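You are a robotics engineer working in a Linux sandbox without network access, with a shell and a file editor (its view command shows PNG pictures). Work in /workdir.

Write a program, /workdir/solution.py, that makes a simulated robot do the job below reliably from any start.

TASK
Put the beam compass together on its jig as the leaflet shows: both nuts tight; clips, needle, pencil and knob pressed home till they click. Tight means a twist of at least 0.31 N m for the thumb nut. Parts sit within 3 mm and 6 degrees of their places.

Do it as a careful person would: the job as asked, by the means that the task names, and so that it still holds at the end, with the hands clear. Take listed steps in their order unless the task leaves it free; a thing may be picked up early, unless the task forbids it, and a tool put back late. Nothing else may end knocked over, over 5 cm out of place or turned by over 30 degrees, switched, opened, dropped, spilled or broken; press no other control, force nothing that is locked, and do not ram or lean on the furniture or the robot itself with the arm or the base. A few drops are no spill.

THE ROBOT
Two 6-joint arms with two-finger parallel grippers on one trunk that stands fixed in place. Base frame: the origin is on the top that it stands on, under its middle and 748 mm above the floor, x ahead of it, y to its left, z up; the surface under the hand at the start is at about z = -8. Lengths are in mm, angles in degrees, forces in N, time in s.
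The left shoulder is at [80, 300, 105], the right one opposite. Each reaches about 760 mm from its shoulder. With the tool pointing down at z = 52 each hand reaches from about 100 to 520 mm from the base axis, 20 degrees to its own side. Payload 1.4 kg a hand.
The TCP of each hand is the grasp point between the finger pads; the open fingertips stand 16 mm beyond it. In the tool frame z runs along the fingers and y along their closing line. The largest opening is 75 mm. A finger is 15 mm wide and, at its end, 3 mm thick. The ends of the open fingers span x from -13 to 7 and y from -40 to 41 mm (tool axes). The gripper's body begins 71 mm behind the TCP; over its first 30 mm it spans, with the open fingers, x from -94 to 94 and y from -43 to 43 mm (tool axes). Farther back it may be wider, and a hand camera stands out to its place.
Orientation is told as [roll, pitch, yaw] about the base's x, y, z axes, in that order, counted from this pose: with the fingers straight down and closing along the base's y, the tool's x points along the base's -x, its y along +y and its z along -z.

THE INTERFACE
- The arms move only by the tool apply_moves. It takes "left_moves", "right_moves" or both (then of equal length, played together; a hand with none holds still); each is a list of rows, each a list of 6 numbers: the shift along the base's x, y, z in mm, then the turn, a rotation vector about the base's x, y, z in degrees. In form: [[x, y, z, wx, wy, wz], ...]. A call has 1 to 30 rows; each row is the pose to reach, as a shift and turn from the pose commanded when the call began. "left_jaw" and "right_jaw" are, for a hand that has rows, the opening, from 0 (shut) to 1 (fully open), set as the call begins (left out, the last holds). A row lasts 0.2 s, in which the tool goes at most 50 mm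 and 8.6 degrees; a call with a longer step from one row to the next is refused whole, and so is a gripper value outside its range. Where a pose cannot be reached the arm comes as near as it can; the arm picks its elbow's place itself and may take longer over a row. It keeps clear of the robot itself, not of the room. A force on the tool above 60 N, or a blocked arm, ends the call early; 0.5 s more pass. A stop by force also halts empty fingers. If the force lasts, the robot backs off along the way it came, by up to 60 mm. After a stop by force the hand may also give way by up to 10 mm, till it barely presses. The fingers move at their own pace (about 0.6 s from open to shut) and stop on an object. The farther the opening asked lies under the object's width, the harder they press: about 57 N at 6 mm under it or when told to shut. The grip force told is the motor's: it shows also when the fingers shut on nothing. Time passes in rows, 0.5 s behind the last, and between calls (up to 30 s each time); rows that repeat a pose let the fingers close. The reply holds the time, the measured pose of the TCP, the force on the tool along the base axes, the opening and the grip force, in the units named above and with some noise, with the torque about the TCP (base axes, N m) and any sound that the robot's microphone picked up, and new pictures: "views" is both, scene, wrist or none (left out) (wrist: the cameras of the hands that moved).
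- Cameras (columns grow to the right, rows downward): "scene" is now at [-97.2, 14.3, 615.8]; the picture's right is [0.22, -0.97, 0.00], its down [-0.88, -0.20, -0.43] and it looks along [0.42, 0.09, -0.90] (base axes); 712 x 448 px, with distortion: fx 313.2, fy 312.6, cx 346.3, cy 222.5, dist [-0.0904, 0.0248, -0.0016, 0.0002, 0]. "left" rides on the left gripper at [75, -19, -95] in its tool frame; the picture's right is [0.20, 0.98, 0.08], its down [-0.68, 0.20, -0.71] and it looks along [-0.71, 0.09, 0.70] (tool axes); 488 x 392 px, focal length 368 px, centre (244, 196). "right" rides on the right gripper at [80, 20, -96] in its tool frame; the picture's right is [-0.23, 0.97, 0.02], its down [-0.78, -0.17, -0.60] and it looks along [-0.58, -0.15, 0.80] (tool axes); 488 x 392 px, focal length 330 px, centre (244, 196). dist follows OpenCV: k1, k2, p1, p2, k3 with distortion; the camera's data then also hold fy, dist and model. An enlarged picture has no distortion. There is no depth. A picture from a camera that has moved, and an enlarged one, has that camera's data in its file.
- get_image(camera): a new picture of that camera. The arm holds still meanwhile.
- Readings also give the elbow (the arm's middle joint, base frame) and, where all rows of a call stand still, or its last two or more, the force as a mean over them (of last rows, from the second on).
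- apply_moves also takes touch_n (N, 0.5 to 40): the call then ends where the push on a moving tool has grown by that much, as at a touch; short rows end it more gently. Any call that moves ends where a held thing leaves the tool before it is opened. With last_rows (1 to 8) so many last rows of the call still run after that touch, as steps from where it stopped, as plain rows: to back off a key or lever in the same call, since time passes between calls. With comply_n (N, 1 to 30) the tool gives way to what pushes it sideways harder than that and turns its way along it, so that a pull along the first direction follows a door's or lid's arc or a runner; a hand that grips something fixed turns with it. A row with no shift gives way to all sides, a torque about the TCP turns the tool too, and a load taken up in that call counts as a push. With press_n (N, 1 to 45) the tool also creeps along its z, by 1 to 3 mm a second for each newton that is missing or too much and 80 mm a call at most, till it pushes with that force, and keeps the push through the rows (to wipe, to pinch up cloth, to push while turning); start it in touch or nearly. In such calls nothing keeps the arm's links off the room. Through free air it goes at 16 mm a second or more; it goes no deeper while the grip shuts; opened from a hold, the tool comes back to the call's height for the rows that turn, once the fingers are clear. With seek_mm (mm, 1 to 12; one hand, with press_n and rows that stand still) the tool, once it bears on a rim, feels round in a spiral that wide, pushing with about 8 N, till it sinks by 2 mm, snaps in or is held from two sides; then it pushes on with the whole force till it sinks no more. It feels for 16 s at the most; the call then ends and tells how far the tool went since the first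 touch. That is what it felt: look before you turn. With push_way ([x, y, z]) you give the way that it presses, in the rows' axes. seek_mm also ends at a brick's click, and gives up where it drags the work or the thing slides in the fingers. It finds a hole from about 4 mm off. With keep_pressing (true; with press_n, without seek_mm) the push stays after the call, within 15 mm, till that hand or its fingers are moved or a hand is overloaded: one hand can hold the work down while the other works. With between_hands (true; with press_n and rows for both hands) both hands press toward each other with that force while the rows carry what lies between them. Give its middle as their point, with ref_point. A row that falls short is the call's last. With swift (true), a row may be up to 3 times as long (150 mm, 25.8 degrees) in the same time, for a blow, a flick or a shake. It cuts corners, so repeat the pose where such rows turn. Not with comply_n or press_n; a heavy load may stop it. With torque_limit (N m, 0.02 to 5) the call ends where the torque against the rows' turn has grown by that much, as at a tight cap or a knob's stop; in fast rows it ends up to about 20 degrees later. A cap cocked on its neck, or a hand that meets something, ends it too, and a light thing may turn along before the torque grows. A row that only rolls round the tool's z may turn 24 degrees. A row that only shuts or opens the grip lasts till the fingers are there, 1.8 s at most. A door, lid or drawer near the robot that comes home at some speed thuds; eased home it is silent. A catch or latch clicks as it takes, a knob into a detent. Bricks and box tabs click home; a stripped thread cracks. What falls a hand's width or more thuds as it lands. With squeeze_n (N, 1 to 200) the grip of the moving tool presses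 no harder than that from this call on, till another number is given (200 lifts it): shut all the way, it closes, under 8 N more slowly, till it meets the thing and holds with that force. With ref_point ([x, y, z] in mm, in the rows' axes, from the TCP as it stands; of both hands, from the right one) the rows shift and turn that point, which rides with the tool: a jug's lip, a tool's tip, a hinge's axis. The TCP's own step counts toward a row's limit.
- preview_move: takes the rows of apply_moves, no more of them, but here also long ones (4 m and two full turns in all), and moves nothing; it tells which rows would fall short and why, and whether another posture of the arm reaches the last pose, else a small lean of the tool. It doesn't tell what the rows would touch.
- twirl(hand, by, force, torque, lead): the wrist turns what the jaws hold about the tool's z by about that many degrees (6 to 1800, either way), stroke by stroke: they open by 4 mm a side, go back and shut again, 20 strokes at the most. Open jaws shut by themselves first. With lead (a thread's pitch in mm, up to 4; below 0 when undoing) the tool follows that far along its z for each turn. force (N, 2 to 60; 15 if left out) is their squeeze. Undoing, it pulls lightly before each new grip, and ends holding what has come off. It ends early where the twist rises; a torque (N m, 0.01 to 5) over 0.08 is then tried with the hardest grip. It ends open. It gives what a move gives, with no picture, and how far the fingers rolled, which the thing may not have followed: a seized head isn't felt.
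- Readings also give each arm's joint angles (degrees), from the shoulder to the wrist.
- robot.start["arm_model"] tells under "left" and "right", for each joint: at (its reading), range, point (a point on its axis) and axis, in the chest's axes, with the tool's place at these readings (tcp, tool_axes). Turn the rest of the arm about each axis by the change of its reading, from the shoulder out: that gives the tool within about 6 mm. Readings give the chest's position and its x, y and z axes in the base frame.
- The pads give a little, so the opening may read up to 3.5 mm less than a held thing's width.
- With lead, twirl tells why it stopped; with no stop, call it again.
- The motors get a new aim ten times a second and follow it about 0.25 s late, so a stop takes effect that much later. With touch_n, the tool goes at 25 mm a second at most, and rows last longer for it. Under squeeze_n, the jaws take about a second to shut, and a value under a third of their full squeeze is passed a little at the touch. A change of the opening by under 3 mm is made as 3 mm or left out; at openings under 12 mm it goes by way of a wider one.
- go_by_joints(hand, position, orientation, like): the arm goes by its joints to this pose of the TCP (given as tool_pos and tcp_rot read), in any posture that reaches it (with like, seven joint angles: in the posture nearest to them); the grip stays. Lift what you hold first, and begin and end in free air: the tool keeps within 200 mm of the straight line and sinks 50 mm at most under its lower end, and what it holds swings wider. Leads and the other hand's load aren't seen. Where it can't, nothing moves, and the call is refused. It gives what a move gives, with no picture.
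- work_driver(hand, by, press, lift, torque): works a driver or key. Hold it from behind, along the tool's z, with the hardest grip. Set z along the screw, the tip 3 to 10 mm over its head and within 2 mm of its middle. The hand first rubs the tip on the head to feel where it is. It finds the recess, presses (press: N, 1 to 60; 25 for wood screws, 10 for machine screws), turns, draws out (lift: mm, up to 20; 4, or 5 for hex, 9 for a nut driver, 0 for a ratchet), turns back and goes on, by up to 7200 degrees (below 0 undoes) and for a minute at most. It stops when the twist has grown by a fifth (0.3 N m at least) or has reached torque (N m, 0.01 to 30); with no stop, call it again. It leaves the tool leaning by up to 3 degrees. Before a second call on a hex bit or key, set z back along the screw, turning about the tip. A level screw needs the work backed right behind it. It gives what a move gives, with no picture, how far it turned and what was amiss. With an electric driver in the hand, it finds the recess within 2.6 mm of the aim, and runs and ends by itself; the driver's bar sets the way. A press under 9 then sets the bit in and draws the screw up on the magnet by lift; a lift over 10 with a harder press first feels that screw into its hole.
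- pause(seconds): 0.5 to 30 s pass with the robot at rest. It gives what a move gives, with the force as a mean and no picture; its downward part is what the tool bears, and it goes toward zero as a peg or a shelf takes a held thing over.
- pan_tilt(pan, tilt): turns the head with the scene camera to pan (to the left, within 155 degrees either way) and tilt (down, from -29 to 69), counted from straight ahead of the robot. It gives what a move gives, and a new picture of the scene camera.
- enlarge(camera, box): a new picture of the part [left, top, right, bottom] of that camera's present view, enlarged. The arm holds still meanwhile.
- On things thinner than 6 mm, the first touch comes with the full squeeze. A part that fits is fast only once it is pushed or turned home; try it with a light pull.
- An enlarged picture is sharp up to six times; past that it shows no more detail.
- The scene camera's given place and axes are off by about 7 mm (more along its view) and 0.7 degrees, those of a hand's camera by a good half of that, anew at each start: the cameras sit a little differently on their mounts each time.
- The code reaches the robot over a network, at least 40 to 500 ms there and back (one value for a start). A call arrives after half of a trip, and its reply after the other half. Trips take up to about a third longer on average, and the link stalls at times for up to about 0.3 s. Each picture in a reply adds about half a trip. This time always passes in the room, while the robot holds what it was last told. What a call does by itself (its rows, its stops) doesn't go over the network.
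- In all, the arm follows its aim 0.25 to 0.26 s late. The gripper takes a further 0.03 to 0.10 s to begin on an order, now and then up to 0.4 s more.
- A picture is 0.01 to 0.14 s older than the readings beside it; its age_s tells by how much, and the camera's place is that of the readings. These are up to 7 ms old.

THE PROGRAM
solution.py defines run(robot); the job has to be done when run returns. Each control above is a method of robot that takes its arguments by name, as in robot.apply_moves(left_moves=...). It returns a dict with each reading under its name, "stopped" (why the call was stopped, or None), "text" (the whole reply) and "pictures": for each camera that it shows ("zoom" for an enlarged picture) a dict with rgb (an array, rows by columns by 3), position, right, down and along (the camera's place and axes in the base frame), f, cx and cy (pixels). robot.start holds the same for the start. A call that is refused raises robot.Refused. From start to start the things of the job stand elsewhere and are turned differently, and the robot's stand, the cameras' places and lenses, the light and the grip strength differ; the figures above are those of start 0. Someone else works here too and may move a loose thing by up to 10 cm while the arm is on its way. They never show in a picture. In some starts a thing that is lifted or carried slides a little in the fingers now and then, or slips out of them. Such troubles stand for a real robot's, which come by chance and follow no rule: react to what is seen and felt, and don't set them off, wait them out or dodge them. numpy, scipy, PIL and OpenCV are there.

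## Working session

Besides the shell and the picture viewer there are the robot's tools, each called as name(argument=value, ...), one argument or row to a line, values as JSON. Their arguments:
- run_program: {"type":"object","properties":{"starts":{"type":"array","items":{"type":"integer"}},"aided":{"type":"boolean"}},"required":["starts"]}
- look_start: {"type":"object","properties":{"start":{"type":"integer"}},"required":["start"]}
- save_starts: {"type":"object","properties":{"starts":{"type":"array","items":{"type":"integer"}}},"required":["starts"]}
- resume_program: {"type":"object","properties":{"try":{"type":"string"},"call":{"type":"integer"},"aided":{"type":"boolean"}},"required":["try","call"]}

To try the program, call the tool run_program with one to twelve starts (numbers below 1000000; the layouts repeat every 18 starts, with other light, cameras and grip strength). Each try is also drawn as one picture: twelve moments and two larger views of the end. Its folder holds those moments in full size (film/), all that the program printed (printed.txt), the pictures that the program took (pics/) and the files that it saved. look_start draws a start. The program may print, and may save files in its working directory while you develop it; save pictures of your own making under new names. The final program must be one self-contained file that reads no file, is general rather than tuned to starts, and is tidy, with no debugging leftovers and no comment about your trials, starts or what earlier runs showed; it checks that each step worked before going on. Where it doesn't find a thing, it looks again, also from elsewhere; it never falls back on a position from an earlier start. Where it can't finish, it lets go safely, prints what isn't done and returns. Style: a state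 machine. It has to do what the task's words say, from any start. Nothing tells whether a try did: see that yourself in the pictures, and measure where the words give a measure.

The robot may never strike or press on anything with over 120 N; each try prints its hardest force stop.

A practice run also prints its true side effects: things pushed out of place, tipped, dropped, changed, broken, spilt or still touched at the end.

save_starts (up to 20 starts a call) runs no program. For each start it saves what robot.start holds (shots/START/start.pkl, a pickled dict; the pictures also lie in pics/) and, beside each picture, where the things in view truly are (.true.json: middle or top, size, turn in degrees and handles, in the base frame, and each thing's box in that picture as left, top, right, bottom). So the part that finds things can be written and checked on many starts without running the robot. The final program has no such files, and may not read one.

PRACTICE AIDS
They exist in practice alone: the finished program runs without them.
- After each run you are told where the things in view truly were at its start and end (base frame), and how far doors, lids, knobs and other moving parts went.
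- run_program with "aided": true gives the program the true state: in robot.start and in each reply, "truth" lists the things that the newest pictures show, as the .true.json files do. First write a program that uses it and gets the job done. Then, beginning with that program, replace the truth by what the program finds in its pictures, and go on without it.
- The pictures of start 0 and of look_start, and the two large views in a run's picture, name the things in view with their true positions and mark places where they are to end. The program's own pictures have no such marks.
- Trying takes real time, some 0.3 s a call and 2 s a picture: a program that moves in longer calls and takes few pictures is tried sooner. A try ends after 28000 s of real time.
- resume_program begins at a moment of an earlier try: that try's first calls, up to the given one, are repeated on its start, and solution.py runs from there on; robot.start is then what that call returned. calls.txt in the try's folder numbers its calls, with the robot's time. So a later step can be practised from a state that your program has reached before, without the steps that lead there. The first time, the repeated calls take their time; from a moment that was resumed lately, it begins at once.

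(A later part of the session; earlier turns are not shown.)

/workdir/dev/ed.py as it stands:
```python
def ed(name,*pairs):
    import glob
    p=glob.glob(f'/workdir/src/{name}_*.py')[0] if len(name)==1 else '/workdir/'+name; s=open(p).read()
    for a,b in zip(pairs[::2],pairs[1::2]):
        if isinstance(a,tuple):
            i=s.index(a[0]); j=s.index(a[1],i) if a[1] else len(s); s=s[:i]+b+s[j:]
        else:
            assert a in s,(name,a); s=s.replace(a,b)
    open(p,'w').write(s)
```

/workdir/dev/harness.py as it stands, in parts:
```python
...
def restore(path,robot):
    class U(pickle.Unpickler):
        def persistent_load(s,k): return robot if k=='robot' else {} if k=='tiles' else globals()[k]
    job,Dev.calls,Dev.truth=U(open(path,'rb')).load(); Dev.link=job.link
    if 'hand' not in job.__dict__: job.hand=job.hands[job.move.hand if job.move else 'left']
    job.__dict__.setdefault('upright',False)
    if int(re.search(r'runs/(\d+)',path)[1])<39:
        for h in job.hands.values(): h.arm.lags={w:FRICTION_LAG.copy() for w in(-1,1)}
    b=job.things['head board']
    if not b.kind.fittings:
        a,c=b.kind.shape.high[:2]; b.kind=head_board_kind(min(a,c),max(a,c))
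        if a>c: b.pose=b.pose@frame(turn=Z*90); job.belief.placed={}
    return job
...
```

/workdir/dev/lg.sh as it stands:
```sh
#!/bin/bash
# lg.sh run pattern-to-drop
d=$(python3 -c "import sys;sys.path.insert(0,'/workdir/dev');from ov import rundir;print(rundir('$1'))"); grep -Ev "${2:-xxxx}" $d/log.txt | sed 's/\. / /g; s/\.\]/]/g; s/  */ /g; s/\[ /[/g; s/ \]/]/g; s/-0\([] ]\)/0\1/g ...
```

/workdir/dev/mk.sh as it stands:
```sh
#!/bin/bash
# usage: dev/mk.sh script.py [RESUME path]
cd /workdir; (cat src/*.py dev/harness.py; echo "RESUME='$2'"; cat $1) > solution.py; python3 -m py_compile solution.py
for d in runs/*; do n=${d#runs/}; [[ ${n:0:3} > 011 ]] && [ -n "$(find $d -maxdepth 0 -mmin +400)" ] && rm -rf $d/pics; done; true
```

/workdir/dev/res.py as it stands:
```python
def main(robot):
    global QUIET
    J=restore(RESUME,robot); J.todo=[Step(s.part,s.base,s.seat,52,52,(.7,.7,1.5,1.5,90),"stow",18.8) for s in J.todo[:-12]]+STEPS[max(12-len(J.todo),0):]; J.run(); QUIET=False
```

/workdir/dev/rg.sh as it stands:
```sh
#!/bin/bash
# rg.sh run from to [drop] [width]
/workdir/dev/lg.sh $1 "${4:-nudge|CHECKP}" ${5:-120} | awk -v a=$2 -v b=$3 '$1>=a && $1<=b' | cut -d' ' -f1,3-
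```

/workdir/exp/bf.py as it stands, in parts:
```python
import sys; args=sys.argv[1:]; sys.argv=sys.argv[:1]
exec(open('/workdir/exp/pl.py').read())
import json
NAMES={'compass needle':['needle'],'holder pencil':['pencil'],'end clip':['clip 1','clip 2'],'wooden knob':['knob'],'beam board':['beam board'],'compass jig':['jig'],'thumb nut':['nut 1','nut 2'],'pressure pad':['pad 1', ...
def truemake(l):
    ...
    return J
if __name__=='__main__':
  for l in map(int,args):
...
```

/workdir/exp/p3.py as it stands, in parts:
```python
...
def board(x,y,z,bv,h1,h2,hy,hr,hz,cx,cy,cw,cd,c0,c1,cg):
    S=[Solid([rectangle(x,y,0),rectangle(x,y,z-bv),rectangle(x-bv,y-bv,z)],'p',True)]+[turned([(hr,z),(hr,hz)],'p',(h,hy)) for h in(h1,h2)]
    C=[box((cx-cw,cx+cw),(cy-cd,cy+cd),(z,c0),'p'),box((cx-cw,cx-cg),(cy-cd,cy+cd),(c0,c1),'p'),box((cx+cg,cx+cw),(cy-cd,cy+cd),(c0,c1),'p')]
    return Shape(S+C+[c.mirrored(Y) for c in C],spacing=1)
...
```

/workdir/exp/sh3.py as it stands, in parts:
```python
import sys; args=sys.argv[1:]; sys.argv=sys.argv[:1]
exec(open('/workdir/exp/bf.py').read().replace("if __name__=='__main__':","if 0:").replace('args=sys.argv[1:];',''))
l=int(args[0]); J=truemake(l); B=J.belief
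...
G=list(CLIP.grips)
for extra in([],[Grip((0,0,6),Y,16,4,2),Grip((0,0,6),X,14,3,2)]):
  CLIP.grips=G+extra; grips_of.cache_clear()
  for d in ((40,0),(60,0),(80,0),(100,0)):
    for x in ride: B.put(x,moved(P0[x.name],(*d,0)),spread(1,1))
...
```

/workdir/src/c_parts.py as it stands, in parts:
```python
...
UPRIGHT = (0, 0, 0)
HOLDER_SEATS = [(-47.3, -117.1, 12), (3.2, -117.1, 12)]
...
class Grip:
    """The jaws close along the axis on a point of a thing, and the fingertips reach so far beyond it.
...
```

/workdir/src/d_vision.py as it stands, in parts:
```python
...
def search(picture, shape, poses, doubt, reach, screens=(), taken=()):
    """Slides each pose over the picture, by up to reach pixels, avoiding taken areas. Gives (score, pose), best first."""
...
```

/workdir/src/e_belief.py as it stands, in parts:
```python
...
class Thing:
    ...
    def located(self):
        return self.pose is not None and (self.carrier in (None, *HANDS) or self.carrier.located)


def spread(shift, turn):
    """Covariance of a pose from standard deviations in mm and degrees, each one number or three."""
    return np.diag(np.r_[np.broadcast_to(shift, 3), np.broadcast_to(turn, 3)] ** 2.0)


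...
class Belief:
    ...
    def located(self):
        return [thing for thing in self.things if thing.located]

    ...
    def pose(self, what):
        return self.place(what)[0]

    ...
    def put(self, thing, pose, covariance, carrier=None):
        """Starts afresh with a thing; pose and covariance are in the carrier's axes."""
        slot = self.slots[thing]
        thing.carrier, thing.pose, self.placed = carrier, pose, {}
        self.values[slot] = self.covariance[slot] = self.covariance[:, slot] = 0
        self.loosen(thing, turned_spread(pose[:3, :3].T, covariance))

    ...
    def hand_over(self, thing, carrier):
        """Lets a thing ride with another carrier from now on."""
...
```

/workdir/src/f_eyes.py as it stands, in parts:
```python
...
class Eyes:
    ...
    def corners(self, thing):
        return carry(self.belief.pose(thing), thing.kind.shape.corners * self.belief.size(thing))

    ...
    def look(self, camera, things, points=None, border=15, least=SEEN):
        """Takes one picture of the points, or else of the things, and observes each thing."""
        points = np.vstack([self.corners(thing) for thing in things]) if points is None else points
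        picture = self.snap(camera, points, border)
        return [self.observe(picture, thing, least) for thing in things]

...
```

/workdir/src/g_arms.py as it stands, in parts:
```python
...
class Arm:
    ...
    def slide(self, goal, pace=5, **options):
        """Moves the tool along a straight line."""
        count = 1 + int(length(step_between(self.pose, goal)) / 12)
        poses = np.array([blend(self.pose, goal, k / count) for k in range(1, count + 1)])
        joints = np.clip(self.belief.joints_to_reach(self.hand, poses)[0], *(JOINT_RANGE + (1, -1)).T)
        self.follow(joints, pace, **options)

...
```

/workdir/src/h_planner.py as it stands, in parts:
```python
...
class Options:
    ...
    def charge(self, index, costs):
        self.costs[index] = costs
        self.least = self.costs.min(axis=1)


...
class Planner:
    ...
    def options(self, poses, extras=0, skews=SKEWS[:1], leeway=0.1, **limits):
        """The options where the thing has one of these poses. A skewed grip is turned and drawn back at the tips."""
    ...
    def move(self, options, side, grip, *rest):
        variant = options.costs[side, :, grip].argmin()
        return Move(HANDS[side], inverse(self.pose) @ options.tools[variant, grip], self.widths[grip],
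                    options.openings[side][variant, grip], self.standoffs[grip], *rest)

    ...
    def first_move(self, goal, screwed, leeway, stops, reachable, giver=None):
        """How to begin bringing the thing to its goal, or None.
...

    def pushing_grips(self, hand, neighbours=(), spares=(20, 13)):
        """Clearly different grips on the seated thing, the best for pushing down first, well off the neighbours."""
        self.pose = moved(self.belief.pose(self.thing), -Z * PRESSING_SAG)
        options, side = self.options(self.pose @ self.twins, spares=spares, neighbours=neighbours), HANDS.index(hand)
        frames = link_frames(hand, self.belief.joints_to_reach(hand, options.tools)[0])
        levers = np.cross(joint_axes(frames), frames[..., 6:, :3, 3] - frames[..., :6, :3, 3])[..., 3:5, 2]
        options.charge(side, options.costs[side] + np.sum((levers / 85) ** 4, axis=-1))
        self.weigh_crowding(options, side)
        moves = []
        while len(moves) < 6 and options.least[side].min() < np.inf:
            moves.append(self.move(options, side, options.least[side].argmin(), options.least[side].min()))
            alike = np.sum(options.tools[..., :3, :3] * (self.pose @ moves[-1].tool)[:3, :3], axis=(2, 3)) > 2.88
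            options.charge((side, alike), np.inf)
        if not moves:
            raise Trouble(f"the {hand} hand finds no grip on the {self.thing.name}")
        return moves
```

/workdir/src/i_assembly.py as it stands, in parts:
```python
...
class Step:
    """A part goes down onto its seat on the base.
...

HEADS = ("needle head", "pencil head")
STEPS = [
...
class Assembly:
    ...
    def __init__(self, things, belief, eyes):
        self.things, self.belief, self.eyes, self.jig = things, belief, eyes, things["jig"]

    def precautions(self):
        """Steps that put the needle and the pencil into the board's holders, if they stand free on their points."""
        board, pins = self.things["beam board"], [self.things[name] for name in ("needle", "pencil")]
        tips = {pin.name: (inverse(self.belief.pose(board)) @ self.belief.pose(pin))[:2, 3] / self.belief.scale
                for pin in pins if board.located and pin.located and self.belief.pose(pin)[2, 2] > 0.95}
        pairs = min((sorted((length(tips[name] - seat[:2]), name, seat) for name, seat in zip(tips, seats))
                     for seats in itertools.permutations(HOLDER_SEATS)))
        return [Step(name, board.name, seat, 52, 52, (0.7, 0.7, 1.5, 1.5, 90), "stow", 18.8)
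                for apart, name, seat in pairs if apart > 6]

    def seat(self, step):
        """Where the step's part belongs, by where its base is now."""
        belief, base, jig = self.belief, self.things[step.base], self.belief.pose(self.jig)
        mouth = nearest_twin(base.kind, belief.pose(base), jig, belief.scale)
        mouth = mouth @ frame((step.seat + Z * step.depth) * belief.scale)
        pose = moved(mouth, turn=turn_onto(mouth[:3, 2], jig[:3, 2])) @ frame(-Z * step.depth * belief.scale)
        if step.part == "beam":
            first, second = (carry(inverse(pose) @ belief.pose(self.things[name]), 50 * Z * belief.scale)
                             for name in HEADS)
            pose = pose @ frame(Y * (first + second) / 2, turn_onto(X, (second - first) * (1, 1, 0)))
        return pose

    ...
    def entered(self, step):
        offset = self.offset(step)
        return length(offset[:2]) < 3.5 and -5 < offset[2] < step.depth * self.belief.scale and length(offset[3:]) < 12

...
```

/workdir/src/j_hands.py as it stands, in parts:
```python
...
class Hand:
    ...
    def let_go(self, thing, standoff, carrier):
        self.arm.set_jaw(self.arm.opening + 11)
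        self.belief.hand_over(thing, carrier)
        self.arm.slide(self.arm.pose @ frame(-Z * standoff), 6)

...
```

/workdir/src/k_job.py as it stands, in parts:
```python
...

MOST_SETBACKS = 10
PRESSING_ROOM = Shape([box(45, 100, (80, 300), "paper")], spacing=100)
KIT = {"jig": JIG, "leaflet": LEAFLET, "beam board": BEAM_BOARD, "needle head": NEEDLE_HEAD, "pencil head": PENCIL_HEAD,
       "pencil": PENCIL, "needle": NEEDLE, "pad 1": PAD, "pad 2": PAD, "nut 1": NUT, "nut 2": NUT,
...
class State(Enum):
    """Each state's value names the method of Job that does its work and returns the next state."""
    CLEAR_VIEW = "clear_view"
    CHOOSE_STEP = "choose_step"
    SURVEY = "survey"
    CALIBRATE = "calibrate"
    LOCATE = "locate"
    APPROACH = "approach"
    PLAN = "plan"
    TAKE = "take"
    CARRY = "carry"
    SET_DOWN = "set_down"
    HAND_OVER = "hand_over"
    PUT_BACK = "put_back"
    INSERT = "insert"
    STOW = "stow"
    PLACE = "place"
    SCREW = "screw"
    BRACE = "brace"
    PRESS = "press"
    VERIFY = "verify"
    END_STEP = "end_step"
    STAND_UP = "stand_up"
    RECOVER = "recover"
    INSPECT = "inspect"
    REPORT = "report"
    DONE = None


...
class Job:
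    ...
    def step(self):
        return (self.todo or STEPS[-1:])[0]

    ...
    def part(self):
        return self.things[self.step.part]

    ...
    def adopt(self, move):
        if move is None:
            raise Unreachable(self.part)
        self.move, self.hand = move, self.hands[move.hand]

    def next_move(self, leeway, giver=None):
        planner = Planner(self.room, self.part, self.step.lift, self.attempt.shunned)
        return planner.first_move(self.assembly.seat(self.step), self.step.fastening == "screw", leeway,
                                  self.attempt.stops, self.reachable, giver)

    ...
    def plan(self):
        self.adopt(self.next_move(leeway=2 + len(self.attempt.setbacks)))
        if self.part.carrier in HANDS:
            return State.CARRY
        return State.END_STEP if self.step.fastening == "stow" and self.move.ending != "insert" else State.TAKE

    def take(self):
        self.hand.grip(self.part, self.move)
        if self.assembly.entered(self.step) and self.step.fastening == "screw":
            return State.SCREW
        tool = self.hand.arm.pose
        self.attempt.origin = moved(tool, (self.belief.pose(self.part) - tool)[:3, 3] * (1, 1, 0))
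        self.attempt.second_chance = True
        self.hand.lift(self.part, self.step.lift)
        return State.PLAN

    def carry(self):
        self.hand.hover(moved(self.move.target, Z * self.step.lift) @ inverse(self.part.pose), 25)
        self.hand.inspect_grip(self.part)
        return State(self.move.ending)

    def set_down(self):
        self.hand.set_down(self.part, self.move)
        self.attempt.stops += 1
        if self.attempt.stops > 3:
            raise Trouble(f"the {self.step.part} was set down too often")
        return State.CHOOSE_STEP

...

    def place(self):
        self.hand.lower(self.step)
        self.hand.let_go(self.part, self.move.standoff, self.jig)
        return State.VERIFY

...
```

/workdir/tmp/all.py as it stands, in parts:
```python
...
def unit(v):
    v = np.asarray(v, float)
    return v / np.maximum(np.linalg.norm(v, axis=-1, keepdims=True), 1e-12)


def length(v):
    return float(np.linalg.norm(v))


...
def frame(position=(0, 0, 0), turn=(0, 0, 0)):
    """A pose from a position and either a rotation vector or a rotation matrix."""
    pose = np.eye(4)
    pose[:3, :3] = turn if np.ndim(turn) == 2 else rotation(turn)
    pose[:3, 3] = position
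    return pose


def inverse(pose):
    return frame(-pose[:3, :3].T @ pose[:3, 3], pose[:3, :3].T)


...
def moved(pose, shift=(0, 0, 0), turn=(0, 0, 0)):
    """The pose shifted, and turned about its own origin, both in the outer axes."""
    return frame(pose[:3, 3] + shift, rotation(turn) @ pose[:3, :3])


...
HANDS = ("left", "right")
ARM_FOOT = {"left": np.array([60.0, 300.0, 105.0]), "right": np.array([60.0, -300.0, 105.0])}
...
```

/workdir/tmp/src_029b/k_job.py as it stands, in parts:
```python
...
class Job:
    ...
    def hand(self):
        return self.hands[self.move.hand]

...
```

```bash
cd /workdir && sed -i 's/for extra in(\[\],\[Grip((0,0,6),Y,16,4,2),Grip((0,0,6),X,14,3,2)\])/for extra in([Grip((0,0,3.5),Y,16,4,2)],[Grip((0,0,2),Y,16,3,2)])/; s/((40,0),(60,0),(80,0),(100,0))/((0,0),(40,0),(60,0),(80,0),(100,0))/' exp/sh3.py; (python3 exp/sh3.py 14 > tmp/s14 & python3 exp/pl2.py 0 1 2 3 4 6 7 8 > tmp/s5; wait); cat tmp/s14 tmp/s5
```

```text
8.51391368608942 [[  -0.01   -0.04    1.    132.82]
 [  -0.01    1.      0.04 -195.4 ]
 [  -1.     -0.01   -0.01   12.06]
 [   0.      0.      0.      1.  ]] 0.927912326521605
14 ((0, 0), 1) l set c49 op12 z[ 0.6 -0.3 -0.7] x[-0.8 -0.3 -0.5]
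14 ((40, 0), 1) l set c42 op20 z[ 0.1 -0.3 -0.9] x[1.  0.  0.1]
14 ((60, 0), 1) l set c39 op20 z[ 0.1 -0.3 -0.9] x[1.  0.  0.1]
14 ((80, 0), 1) l set c35 op20 z[ 0.4 -0.3 -0.9] x[0.9 0.  0.4]
14 ((100, 0), 1) l set c35 op20 z[ 0.4 -0.3 -0.9] x[0.9 0.  0.4]
14 ((0, 0), 1) l set c46 op17 z[ 0.6 -0.3 -0.7] x[-0.8 -0.3 -0.5]
14 ((40, 0), 1) r set c40 op12 z[ 0.2 -0.3 -0.9] x[ 0.9 -0.2  0.3]
14 ((60, 0), 1) l set c38 op20 z[ 0.1 -0.3 -0.9] x[1.  0.  0.1]
14 ((80, 0), 1) l set c34 op20 z[ 0.4 -0.3 -0.9] x[0.9 0.  0.4]
14 ((100, 0), 1) l set c34 op24 z[ 0.3 -0.3 -0.9] x[0.9 0.3 0.2]
0 ^p1R b7R c31L-19/-7>L-38/53 c19R-31/60 n5L p3R k14R-14/67 35s
1 b3L c16R-40/37>L0/0 c15R-30/60 n3L p3L k15L23/-60 23s
2 b4R c19R24/-53>L23/23 c!28R24/-53>R-15/-15 n5R p6R k12R21/-60 53s
3 b29R5/45>L47/15 c33R27/-52>L22/23 c19R31/-45>R15/15 n5R p4R k16R17/-60 23s
4 b9R-8/-8>L8/8 c24R1/0>L-38/53 c19R39/-37>R15/15 n5R p3R k10R33/-45 25s
6 b4R c19R29/-45>L15/15 c22R13/15>R-37/52 n3L p9L38/37 k13R36/-52 21s
7 ^n0R b2R c25R-15/-15>R30/-45>L15/15 c23R-5/-8>R30/-45>R0/0 n4R p4R k14R33/-53 26s
8 b3R c35L-41/60 c17R-39/52 n4R p3R k18L14/-60 18s
```

```bash
cd /workdir && diff -rq src bak/src_042 | wc -l && grep -n "^CLIP" -A3 src/c_parts.py && cat > exp/box.py <<'E'
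import sys; sys.argv=sys.argv[:1]; args=[]
exec(open('/workdir/exp/bf.py').read().replace("if __name__=='__main__':","if 0:").replace('args=sys.argv[1:];',''))
for l in range(18):
    J=truemake(l); B=J.belief; b=B.pose(J.things['beam board']); H=carry(b,np.array(HOLDER_SEATS)*B.scale); o=[]
    for n in('clip 1','clip 2','knob'):
        m=J.eyes.corners(J.things[n]).mean(0); dh=np.linalg.norm((H-m)[:,:2],axis=1).min(); df=min(length((f-m)[:2]) for f in ARM_FOOT.values())
        if dh<75 or df<170: o.append(f'{n} h{dh:.0f} f{df:.0f} {carry(inverse(b),m)[:2].round()}')
    print(l,b[:2,3].round(),b[:2,1].round(2),*o)
E
python3 exp/box.py; sed -n 1,235p src/e_belief.py | grep -n "def \|\"\"\"" | cut -c1-150
```

```text
7
188:CLIP = Kind(clip_shape(), [((0, 90, 0), 360), ((90, 0, 0), 360), (UPRIGHT, 180), ((180, 0, 0), 180)],
189-            [Grip((0, 0, 13), Y, 16, 4), Grip((0, 0, 14), X, 14, 3), Grip((0, 0, 10), Z, 20, 5, 2)], [(0, 0, 180)],
190-            (UPRIGHT, (0, 90, 0)), flat=True, stubby=True)
191-NEEDLE, PENCIL = pin_kind(needle_shape()), pin_kind(pencil_shape())
0 [ 355. -204.] [ 1.   -0.02] clip 1 h28 f203 [ -40. -148.] clip 2 h49 f273 [-61. -74.]
1 [325. -54.] [ 0.99 -0.14] clip 1 h44 f352 [-38. -78.]
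2 [ 320. -242.] [1.   0.07] knob h54 f184 [ -96. -139.]
3 [ 364. -250.] [0.99 0.12] clip 1 h51 f144 [   0. -164.]
4 [ 394. -227.] [1.   0.07]
5 [ 317. -262.] [1.   0.02] clip 1 h43 f109 [  -3. -154.]
6 [ 294. -219.] [ 1.   -0.03]
7 [ 442. -366.] [0.99 0.12] clip 1 h40 f305 [-56. -72.] knob h69 f313 [-91. -60.]
8 [ 386. -265.] [0.96 0.28]
9 [330.  32.] [ 0.98 -0.2 ]
10 [ 375. -203.] [0.99 0.11] clip 1 h32 f224 [  34. -102.] clip 2 h40 f196 [ -16. -144.]
11 [ 300. -238.] [ 0.99 -0.15]
12 [ 330. -170.] [0.99 0.14]
13 [ 309. -215.] [ 0.98 -0.2 ]
14 [ 263. -219.] [1.   0.02] clip 1 h23 f131 [ -26. -124.] knob h71 f204 [-112. -130.]
15 [ 327. -264.] [ 1.   -0.04] clip 2 h64 f205 [ 21. -62.]
16 [ 393. -386.] [0.98 0.2 ]
17 [ 369. -317.] [1.   0.07] clip 1 h50 f244 [-42. -63.] clip 2 h47 f245 [  6. -67.] knob h55 f140 [ -34. -167.]
13:    """A thing's pose counts from its carrier: a hand, another thing, or with none the base frame.
15:    While it has no pose, the search for it begins at the hint."""
23:    def located(self):
27:def spread(shift, turn):
28:    """Covariance of a pose from standard deviations in mm and degrees, each one number or three."""
32:def twists(pose):
33:    """Maps a small shift and turn in the pose's own axes to the same motion about the base frame's origin."""
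40:def joint_loads(hand, joints):
41:    """The torque of the arm's weight about each joint, in N m."""
51:def turned_spread(axes, covariance):
57:    """One Kalman filter over the kit's size, the errors of the arms and cameras, and the poses of all things."""
59:    def __init__(self, things):
75:    def scale(self):
78:    def size(self, thing):
81:    def located(self):
84:    def loosen(self, name, covariance):
87:    def freedom(self, thing, shift, turn):
88:        """Covariance of a thing's unseen motion, in its own axes.
90:        One that rests hardly tilts or rises, and a flat one in the jaws only slides along them."""
98:    def stir(self, thing, shift, turn):
101:    def forget(self, owner, *names):
106:    def doubt_errors(self, hand, share):
107:        """Takes back some trust in what has been learnt about an arm."""
112:    def read_joints(self, hand, joints):
113:        """Takes new joint readings. The farther the arm went, the more of its small errors are forgotten."""
125:    def corrected(self, pose, slopes, name):
126:        """A pose with one of the filter's corrections applied, and its twist per unit of each unknown."""
132:    def joint_errors(self, hand, joints):
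136:    def footing(self, hand):
137:        """The motion that takes an arm from where it is meant to stand to where it does, with slopes."""
141:    def frames(self, hand, joints):
142:        """The true frames of the links and the tool at these joint readings."""
145:    def true_tool(self, hand, joints):
151:    def place(self, what):
152:        """Pose and slopes of a hand's tool or of a thing."""
163:    def pose(self, what):
166:    def camera(self, name, mount):
167:        """Pose and slopes of a camera; its mount is the pose that is read, on the tool or in the base frame."""
173:    def joints_to_reach(self, hand, goals):
174:        """The joint readings at which the tool truly stands at the goals, and how far they are from their limits."""
180:    def put(self, thing, pose, covariance, carrier=None):
181:        """Starts afresh with a thing; pose and covariance are in the carrier's axes."""
187:    def lose(self, thing):
193:    def hand_over(self, thing, carrier):
194:        """Lets a thing ride with another carrier from now on."""
202:    def relative(self, viewer, what):
203:        """A thing or tool as seen from a viewer's pose and slopes, in units of its nominal size, with slopes."""
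215:    def doubt(self, slopes):
218:    def absorb(self, predict, pose, information, pull=np.zeros(6)):
219:        """Takes in a measured pose; predict gives that pose, with slopes, by the present values."""
```

```bash
cd /workdir && sed -n 84,100p src/e_belief.py; sed -n 148,202p src/e_belief.py; cat > /tmp/e.py <<'E'
exec(open('/workdir/dev/ed.py').read())
ed('c','''Grip((0, 0, 10), Z, 20, 5, 2)], [(0, 0, 180)],
            (UPRIGHT''','''Grip((0, 0, 10), Z, 20, 5, 2),
             Grip((0, 0, 3), Y, 16, 3.5, 3)], [(0, 0, 180)], (UPRIGHT''')
ed('h','''    def pushing_grips(''','''    def sliding_move(self, goal, reachable):
        """A move that takes the thing to the goal's spot without turning the hand, or None."""
        here, there = (self.options(frame(pose[:3, 3], self.pose[:3, :3]) @ self.twins) for pose in (self.pose, goal))
        here.charge(..., here.costs + there.costs)
        return self.search([(goal, "slide", here, here)], 0, reachable)

    def pushing_grips(''')
ed('i','''        self.things, self.belief, self.eyes, self.jig = things, belief, eyes, things["jig"]
''','''        self.things, self.belief, self.eyes = things, belief, eyes
        self.jig, self.board = things["jig"], things["beam board"]

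    def spot(self, thing, base):
        return (inverse(self.belief.pose(base)) @ self.belief.pose(thing))[:3, 3] / self.belief.scale

    def standing_pins(self):
        """Where on the beam board the needle and the pencil stand, as far as they do."""
        pins = [pin for pin in self.belief.located() if pin.kind.crown and pin.carrier is None and self.board.located]
        return {pin.name: self.spot(pin, self.board) for pin in pins if self.belief.pose(pin)[2, 2] > 0.95}
''',
('        board, pins = self.things["beam board"]','    def seat(self'),'''        tips = self.standing_pins()
        pairs = min((sorted((length((tips[name] - seat)[:2]), name, seat) for name, seat in zip(tips, seats))
                     for seats in itertools.permutations(HOLDER_SEATS)))
        return [Step(name, self.board.name, seat, 52, 52, (0.7, 0.7, 1.5, 1.5, 90), "stow", 18.8)
                for apart, name, seat in pairs if apart > 6]

    def with_room(self, step):
        """The step, between two that slide the board away and back by a pin, if its holders hem the part in."""
        for name, tip in sorted(self.standing_pins().items(), key=lambda item: abs(item[1][0])):
            part, *holders = (length((tip - spot)[:2]) for spot in (self.spot(self.things[step.part], self.board), *HOLDER_SEATS))
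            if 10 < part < 75 and min(holders) < 6:
                to_jig = (inverse(self.belief.pose(self.jig)) @ self.belief.pose(self.board))[:3, :3]
                home, away = self.spot(self.things[name], self.jig), to_jig @ unit(-tip * (1, 1, 0)) * BOARD_SLIDE
                out, back = (Step(name, "jig", tuple(seat), 0, 0, (), "slide") for seat in (home + away, home))
                return [out, step, back]
        return [step]

    def follow_board(self, shift):
        """Moves the board and what is on it by so much in the belief, and looks where they have got to."""
        belief, top = self.belief, self.board.kind.shape.solids[0]
        riders = [thing for thing in belief.located() if thing.kind.grips and thing.carrier is None
                  and np.all(np.abs(self.spot(thing, self.board)[:2]) < top.half[:2])]
        for thing in riders:
            belief.put(thing, inverse(belief.pose(self.board)) @ belief.pose(thing), spread(2, 3), self.board)
        belief.put(self.board, moved(belief.pose(self.board), shift), spread((8, 4, 2), (0.3, 0.3, 4)))
        self.eyes.look("scene", [self.board], border=40)
        for thing in riders:
            belief.hand_over(thing, None)

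''','''HEADS = ("needle''','''BOARD_SLIDE = 80
HEADS = ("needle''')
ed('j','''    def set_down(self''','''    def drag(self, pin, goal, standoff):
        """Leads a pin, which stays in its holder, to the goal's spot. Gives the shift."""
        start, shift = self.arm.pose, (goal - self.belief.pose(pin))[:3, 3] * (1, 1, 0)
        for way in (4 * Z, 4 * Z + shift):
            self.arm.slide(moved(start, way), 3, free=False)
        self.let_go(pin, standoff, None)
        return shift

    def set_down(self''')
ed('k','MOST_SETBACKS = 10\n','MOST_SETBACKS = 10\nAWKWARD_COST = 40\n','''    STOW = "stow"
''','''    STOW = "stow"
    SLIDE = "slide"
''','''        return planner.first_move(''','''        if self.step.fastening == "slide":
            return planner.sliding_move(self.assembly.seat(self.step), self.reachable)
        return planner.first_move(''',
('        self.adopt(self.next_move(leeway=2 +','        return State.END_STEP if self.step.fastening == "stow"'),'''        move, held = self.next_move(leeway=2 + len(self.attempt.setbacks)), self.part.carrier in HANDS
        if not (held or move and move.cost < AWKWARD_COST or any(step.fastening == "slide" for step in self.todo)):
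            self.todo[:1] = self.assembly.with_room(self.step)
            if self.step.fastening == "slide":
                return State.CHOOSE_STEP
        self.adopt(move)
        if held:
            return State.CARRY
''','''        if self.assembly.entered(self.step) and self.step.fastening == "screw":
            return State.SCREW
''','''        if self.step.fastening == "slide" or self.step.fastening == "screw" and self.assembly.entered(self.step):
            return State(self.step.fastening)
''','''    def place(self):''','''    def slide(self):
        shift = self.hand.drag(self.part, self.assembly.seat(self.step), self.move.standoff)
        self.assembly.follow_board(shift)
        return State.END_STEP

    def place(self):''')
E
python3 /tmp/e.py;  grep -h CHECKPOINT runs/042_start149/log.txt | grep -E "choose_step clip" | head -8 | cut -c1-50 | tr '\n' ';'; echo; grep -h CHECKPOINT runs/042_start158/log.txt | grep -E "choose_step clip" | head -8| cut -c1-50 | tr '\n' ';'
```

```text
    def loosen(self, name, covariance):
        self.covariance[self.slots[name], self.slots[name]] += covariance

    def freedom(self, thing, shift, turn):
        """Covariance of a thing's unseen motion, in its own axes.

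        One that rests hardly tilts or rises, and a flat one in the jaws only slides along them."""
        if thing.carrier not in HANDS:
            shift = np.multiply(shift, (1, 1, 0.3 if thing.carrier is None and thing.kind.stubby else 1))
            return turned_spread(self.pose(thing)[:3, :3].T, spread(shift, (0.2 * turn, 0.2 * turn, turn)))
        if thing.kind.flat:
            return turned_spread(thing.pose[:3, :3].T, spread((shift, 0.05, shift), (0.05, turn, 0.05)))
        return spread(shift, turn)

    def stir(self, thing, shift, turn):
        self.loosen(thing, self.freedom(thing, shift, turn))

            slopes[:, self.slots[hand, name]] = joint_slopes(frames, 0) * factor
        return frames[6], slopes

    def place(self, what):
        """Pose and slopes of a hand's tool or of a thing."""
        if what not in self.placed:
            if what is None:
                self.placed[what] = np.eye(4), np.zeros((6, len(self.values)))
            elif what in HANDS:
                self.placed[what] = self.true_tool(what, self.links[what])
            else:
                pose, slopes = self.place(what.carrier)
                self.placed[what] = self.corrected(pose @ what.pose, slopes, what)
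        return self.placed[what]

    def pose(self, what):
        return self.place(what)[0]

    def camera(self, name, mount):
        """Pose and slopes of a camera; its mount is the pose that is read, on the tool or in the base frame."""
        if name == "scene":
            return self.corrected(mount, 0, name)
        pose, slopes = self.place(name)
        return self.corrected(pose @ mount, slopes, (name, "camera"))

    def joints_to_reach(self, hand, goals):
        """The joint readings at which the tool truly stands at the goals, and how far they are from their limits."""
        joints, stretch = joints_for(hand, inverse(self.footing(hand)[0]) @ goals)
        joints = joints - self.joint_errors(hand, joints - self.values[self.slots[hand, "joints"]])
        margins = np.minimum(joints - JOINT_RANGE[:, 0], JOINT_RANGE[:, 1] - joints).min(axis=-1)
        return joints, np.minimum(margins, stretch / 2)

    def put(self, thing, pose, covariance, carrier=None):
        """Starts afresh with a thing; pose and covariance are in the carrier's axes."""
        slot = self.slots[thing]
        thing.carrier, thing.pose, self.placed = carrier, pose, {}
        self.values[slot] = self.covariance[slot] = self.covariance[:, slot] = 0
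        self.loosen(thing, turned_spread(pose[:3, :3].T, covariance))

    def lose(self, thing):
        if thing.located:
            thing.hint = self.pose(thing)[:3, 3]
        thing.carrier = thing.pose = None
        self.forget(thing, "size")

    def hand_over(self, thing, carrier):
        """Lets a thing ride with another carrier from now on."""
        (pose, slopes), (base, base_slopes) = self.place(thing), self.place(carrier)
        change = np.eye(len(self.values))
        change[self.slots[thing]] = np.linalg.solve(twists(pose), slopes - base_slopes)
        self.covariance = change @ self.covariance @ change.T
        self.values[self.slots[thing]] = 0
        thing.carrier, thing.pose, self.placed = carrier, inverse(base) @ pose, {}

    def relative(self, viewer, what):
706 1082s CHECKPOINT choose_step clip 1 cpu 53;740 1141s CHECKPOINT choose_step clip 1 cpu 64;785 1189s CHECKPOINT choose_step clip 1 cpu 74;787 1189s CHECKPOINT choose_step clip 1 cpu 75;887 1303s CHECKPOINT choose_step clip 2 cpu 87;891 1316s CHECKPOINT choose_step clip 2 cpu 87;908 1345s CHECKPOINT choose_step clip 2 cpu 91;910 1345s CHECKPOINT choose_step clip 2 cpu 91;
759 1079s CHECKPOINT choose_step clip 1 cpu 74;772 1106s CHECKPOINT choose_step clip 1 cpu 83;774 1106s CHECKPOINT choose_step clip 1 cpu 83;824 1165s CHECKPOINT choose_step clip 1 cpu 100;916 1269s CHECKPOINT choose_step clip 2 cpu 105;920 1281s CHECKPOINT choose_step clip 2 cpu 105;939 1311s CHECKPOINT choose_step clip 2 cpu 112;941 1311s CHECKPOINT choose_step clip 2 cpu 112;
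```

```bash
cd /workdir && sed -i 's/if 10 < part < 75 and min(holders) < 6:/if part < 75 and min(holders) < 6 and not step.taper:/' src/i_assembly.py && dev/mk.sh dev/res.py /workdir/runs/042_start149/ck/891.pkl
```

```text
(no output)
```

resume_program(
  try="042_start149",
  call=891,
  aided=true,
)

```text
start 149: the program ran to its end; ended at 1336 s after 12 calls; force stops 0; side effects: the hand isn't clear of beam needle; picture: runs/045_start149/film.png
truly, at the start (base frame, mm): needle head middle [381.0, 98.0, 17.0], turned 63.0 degrees; pencil head middle [382.0, 242.0, 26.0], turned 178.0 degrees; compass beam middle [318.0, -308.0, 15.0], turned -179.0 degrees; pressure pad middle [311.0, 290.0, 11.0], turned -101.0 degrees; pressure pad middle [296.0, 211.0, 11.0], turned -101.0 degrees; thumb nut middle [282.0, 318.0, 6.0], turned 155.0 degrees; end clip middle [303.0, -171.0, -2.0], turned -100.0 degrees; thumb nut middle [376.0, 163.0, 6.0], turned -86.0 degrees; end clip middle [164.0, -259.0, -2.0], turned 66.0 degrees; compass needle middle [189.0, -213.0, 52.0], turned 79.0 degrees; holder pencil middle [215.0, -278.0, 59.0], turned 94.0 degrees; wooden knob middle [357.0, -207.0, 11.0], turned -50.0 degrees; head board middle [310.0, 249.0, -1.0], turned -101.0 degrees; beam board middle [317.0, -262.0, 22.0], turned -89.0 degrees; flag middle [382.0, 530.0, 9.0], its own corners [[350.0, 455.0, -5.0], [324.0, 553.0, -8.0], [332.0, 618.0, -8.0], [476.0, 492.0, -7.0]], 36% lying open; white t-shirt middle [302.0, -560.0, 30.0], its own corners (two of the hem, then the upper outer ends) [[305.0, -498.0, -4.0], [306.0, -561.0, -4.0], [206.0, -595.0, -4.0], [382.0, -515.0, -4.0]], the middle of its top edge [295.0,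 -650.0, -2.0], 19% lying open
truly, at the end (base frame, mm): pencil head middle [259.0, -68.0, 71.0], turned -94.0 degrees; thumb nut middle [272.0, -69.0, 95.0], turned 25.0 degrees; end clip middle [164.0, -259.0, -2.0], turned 67.0 degrees; beam board middle [313.0, -264.0, 22.0], turned -87.0 degrees
truly, parts that move: light switch rocker turns from -7 (shut) to 7 (open) degrees: 7 at the start, 7 to 7 on the way, 7 at the end
crashed
```

```bash
cd /workdir && dev/rg.sh 045:149 881 1990 'nudge|see |CHECKP|tipped|push|follow| miss|aim|exam s' 110 | head -50
```

```text
894 preview right hand would fall short: row 8 (row 8: the arm would meet the robot's body; short by 5.0
895 preview right hand would fall short: row 8 (row 8: the arm would meet the robot's body; short by 5.0
902 exam left clip 2 0.84 [169 -262 -6] up [-1 0 0]
902 PLAN clip 2 left set_down cost 37.3 open 42 lean 41/30 cpu 3.4
902 Traceback (most recent call last):
902 END cpu 6
```

```bash
cd /workdir && tail -14 runs/045_start149/log.txt | cut -c1-160; grep -h "side effects" -r runs/042_start149/*.txt | head -2; tail -3 runs/042_start149/log.txt | cut -c1-200
```

```text
902 1330s    see left clip 2 True [0.84 e0.84 b0.84 c1.00 sh1.00 su0] d 0.2mm 0.2deg
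902 1330s   exam settle clip 2 [-0.1  1.7  7.2]
902 1330s PLAN clip 2 left set_down cost 37.3 open 42 lean 41/30 cpu 3.4
902 1330s Traceback (most recent call last):
  File "solution.py", line 2989, in run
  File "solution.py", line 3053, in main
  File "solution.py", line 2598, in run
  File "solution.py", line 3006, in g
  File "solution.py", line 2740, in plan
  File "solution.py", line 2073, in with_room
  File "solution.py", line 2060, in standing_pins
AttributeError: 'Assembly' object has no attribute 'board'

902 1330s END cpu 6
RuntimeError: too many

1333 1855s END cpu 227
```

View /workdir/runs/045_start149/film.png

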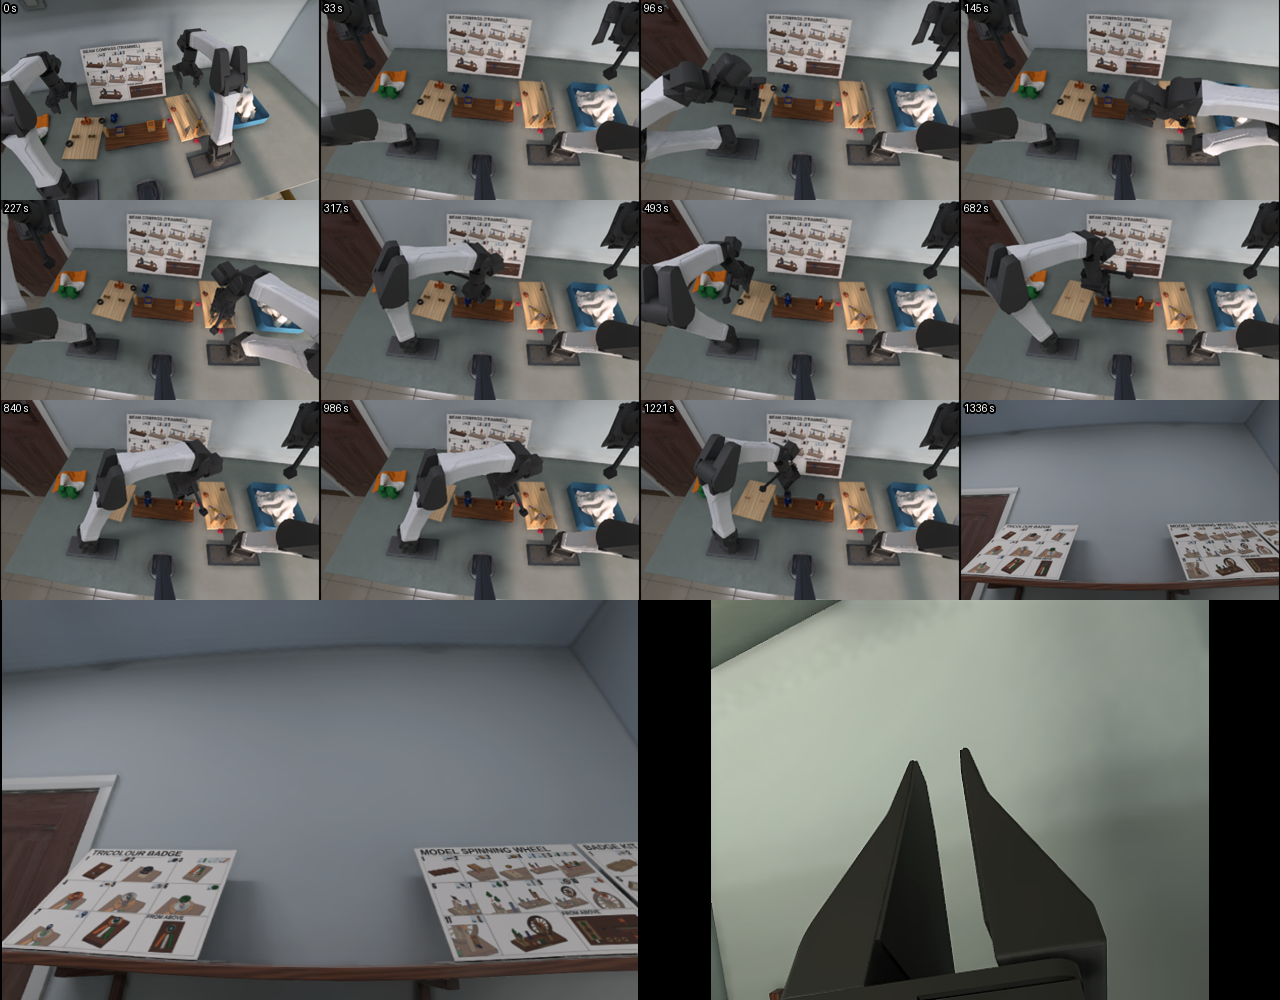

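```bash
cd /workdir && sed -i "s/^    job.__dict__.setdefault('upright',False)/    job.__dict__.setdefault('upright',False); job.assembly.board=job.things['beam board']/" dev/harness.py && dev/mk.sh dev/res.py /workdir/runs/042_start149/ck/891.pkl
```

```text
(no output)
```

resume_program(
  try="042_start149",
  call=891,
  aided=true,
)

```text
start 149: the program ran to its end; ended at 2240 s after 672 calls; force stops 0; side effects: none; picture: runs/046_start149/film.png
truly, at the start (base frame, mm): needle head middle [381.0, 98.0, 17.0], turned 63.0 degrees; pencil head middle [382.0, 242.0, 26.0], turned 178.0 degrees; compass beam middle [318.0, -308.0, 15.0], turned -179.0 degrees; pressure pad middle [311.0, 290.0, 11.0], turned -101.0 degrees; pressure pad middle [296.0, 211.0, 11.0], turned -101.0 degrees; thumb nut middle [282.0, 318.0, 6.0], turned 155.0 degrees; end clip middle [303.0, -171.0, -2.0], turned -100.0 degrees; thumb nut middle [376.0, 163.0, 6.0], turned -86.0 degrees; end clip middle [164.0, -259.0, -2.0], turned 66.0 degrees; compass needle middle [189.0, -213.0, 52.0], turned 79.0 degrees; holder pencil middle [215.0, -278.0, 59.0], turned 94.0 degrees; wooden knob middle [357.0, -207.0, 11.0], turned -50.0 degrees; head board middle [310.0, 249.0, -1.0], turned -101.0 degrees; beam board middle [317.0, -262.0, 22.0], turned -89.0 degrees; flag middle [382.0, 530.0, 9.0], its own corners [[350.0, 455.0, -5.0], [324.0, 553.0, -8.0], [332.0, 618.0, -8.0], [476.0, 492.0, -7.0]], 36% lying open; white t-shirt middle [302.0, -560.0, 30.0], its own corners (two of the hem, then the upper outer ends) [[305.0, -498.0, -4.0], [306.0, -561.0, -4.0], [206.0, -595.0, -4.0], [382.0, -515.0, -4.0]], the middle of its top edge [295.0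, -650.0, -2.0], 19% lying open
truly, at the end (base frame, mm): needle head middle [267.0, 76.0, 71.0], turned -93.0 degrees; pencil head middle [260.0, -68.0, 71.0], turned -93.0 degrees; compass beam middle [277.0, 4.0, 73.0], turned -93.0 degrees; pressure pad middle [279.0, 75.0, 85.0], turned -95.0 degrees; thumb nut middle [279.0, 75.0, 95.0], turned -128.0 degrees; end clip middle [281.0, 111.0, 77.0], turned -93.0 degrees; thumb nut middle [273.0, -69.0, 95.0], turned 27.0 degrees; end clip middle [272.0, -104.0, 77.0], turned -92.0 degrees; compass needle middle [251.0, 77.0, 67.0], turned -9.0 degrees; holder pencil middle [244.0, -68.0, 72.0], turned 63.0 degrees; wooden knob middle [251.0, 77.0, 122.0], turned -135.0 degrees; beam board middle [320.0, -265.0, 22.0], turned -87.0 degrees; white t-shirt middle [302.0, -560.0, 30.0], its own corners (two of the hem, then the upper outer ends) [[305.0, -498.0, -4.0], [306.0, -561.0, -4.0], [206.0, -595.0, -4.0], [382.0, -515.0, -4.0]], the middle of its top edge [295.0, -650.0, -2.0], 19% lying open; head board middle [310.0, 249.0, -1.0], turned -101.0 degrees; flag middle [382.0, 530.0, 9.0], its own corners [[350.0, 455.0, -5.0], [324.0, 553.0, -8.0], [332.0, 618.0, -8.0], [476.0, 492.0, -7.0]], 36% lying open; laundry tray middle [296.0, -559.0, 18.0], turned -93.0 degrees
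truly, parts that move: light switch rocker turns from -7 (shut) to 7 (open) degrees: 7 at the start, 7 to 7 on the way, 7 at the end
TAKE: the right hand does not get into place
TAKE: the clip 2 is not where it should be
INSERT: the knob does not enter
The compass is assembled.
```

```bash
cd /workdir && dev/rg.sh 046:149 881 1990 'nudge|see |CHECKP|tipped|push|follow| miss|aim|exam s|dip|FINAL|preview' 110 | head -50
```

```text
902 exam left clip 2 0.84 [169 -262 -6] up [-1 0 0]
902 PLAN clip 2 left set_down cost 37.2 open 42 lean 41/30 cpu 3.4
902 PLAN clip 2 left set_down cost 37.2 open 42 lean 54/30 cpu 1.5
912 PLAN needle right slide cost 1.9 open 32 lean 8/8 cpu 0.6
914 PLAN needle right slide cost 1.8 open 32 lean 8/8 cpu 0.3
940 exam right clip 2 0.82 [170 -264 -7] up [-1 0 0]
940 PLAN clip 2 right set_down cost 19.3 open 39 lean 39/37 cpu 3.8
942 PLAN clip 2 right set_down cost 23.0 open 35 lean 41/37 cpu 2.4
950 TROUBLE take the right hand does not get into place
969 exam left clip 2 0.8 [169 -263 -7] up [-1 0 0]
969 PLAN clip 2 left set_down cost 25.1 open 32 lean 37/38 cpu 5.1
971 PLAN clip 2 left set_down cost 25.1 open 39 lean 37/38 cpu 3.7
985 TROUBLE take the clip 2 is not where it should be
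1011 exam right clip 2 0.87 [165 -266 -3] up [-1 0 0]
1011 PLAN clip 2 right set_down cost 27.1 open 39 lean 29/45 cpu 3.6
1013 PLAN clip 2 right set_down cost 26.9 open 39 lean 29/45 cpu 2.2
1027 PLAN clip 2 right set_down cost 21.4 open 0 lean 29/45 cpu 1.5
1046 exam right clip 2 0.79 [160 2 -3] up [0 0 1]
1046 PLAN clip 2 right insert cost 1.5 open 35 lean 16/15 cpu 1.0
1048 PLAN clip 2 right insert cost 1.6 open 35 lean 16/15 cpu 0.1
1062 PLAN clip 2 right insert cost 0.8 open 0 lean 16/17 cpu 0.0
1075 INSERT clip 2 [0.5 -0.5 1.7 -2.3 -2.2 -0.2]
1077 PLACE clip 2 [0.5 -0.4 1.7 -2.3 -2.2 -0.2]
1079 VERIFY clip 2 [0.2 0 1.2 0.4 -1.6 -0.1]
1089 PLAN clip 2 left insert cost 6.7 open 26 lean 24/0 cpu 0.5
1106 CALL apply_moves {'swift': False} heard: snap
1113 PLAN clip 2 right insert cost 2.1 open 35 lean 30/0 cpu 0.7
1115 VERIFY clip 2 [0.9 -0.1 0.1 0.5 -1.9 -0.4]
1128 PLAN needle right slide cost 1.9 open 32 lean 7/7 cpu 0.4
1130 PLAN needle right slide cost 1.8 open 32 lean 7/7 cpu 0.2
1154 PLAN needle right insert cost 6.4 open 32 lean 29/30 cpu 0.5
1156 PLAN needle right insert cost 5.8 open 32 lean 30/30 cpu 0.3
1168 PLAN needle right insert cost 4.7 open 0 lean 30/30 cpu 0.2
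1183 INSERT needle [0.2 -0.4 27 -0.6 -1.4 0]
1187 PLACE needle [-0.1 -0.5 3.2 -0.1 -0.1 0]
1189 VERIFY needle [0.1 -0.3 2.1 1.1 -0.2 0]
1198 PLAN needle right insert cost 10.9 open 26 lean 37/0 cpu 0.7
1214 CALL apply_moves {'swift': False} heard: snap
1220 PLAN needle left insert cost 4.8 open 32 lean 30/0 cpu 0.9
1222 VERIFY needle [-0.1 -0.5 0.3 0.1 0 0]
1239 PLAN pencil left insert cost 18.9 open 32 lean 38/60 cpu 1.7
1245 PLAN pencil right insert cost 25.4 open 32 lean 16/75 cpu 1.3
1258 PLAN pencil right insert cost 16.1 open 0 lean 16/75 cpu 0.7
1270 INSERT pencil [0.1 0.2 27.8 -0.5 -1.9 0]
1274 PLACE pencil [0.3 -0.2 2.4 0 -0.2 0]
1276 VERIFY pencil [0.2 -0.2 1.3 -0.1 0 0]
1286 PLAN pencil left insert cost 15.3 open 26 lean 30/0 cpu 0.5
1303 CALL apply_moves {'swift': False} heard: snap
1309 PLAN pencil right insert cost 5.0 open 32 lean 23/0 cpu 1.0
1311 VERIFY pencil [-0.5 -0.1 0 -0.2 0.3 0]
```

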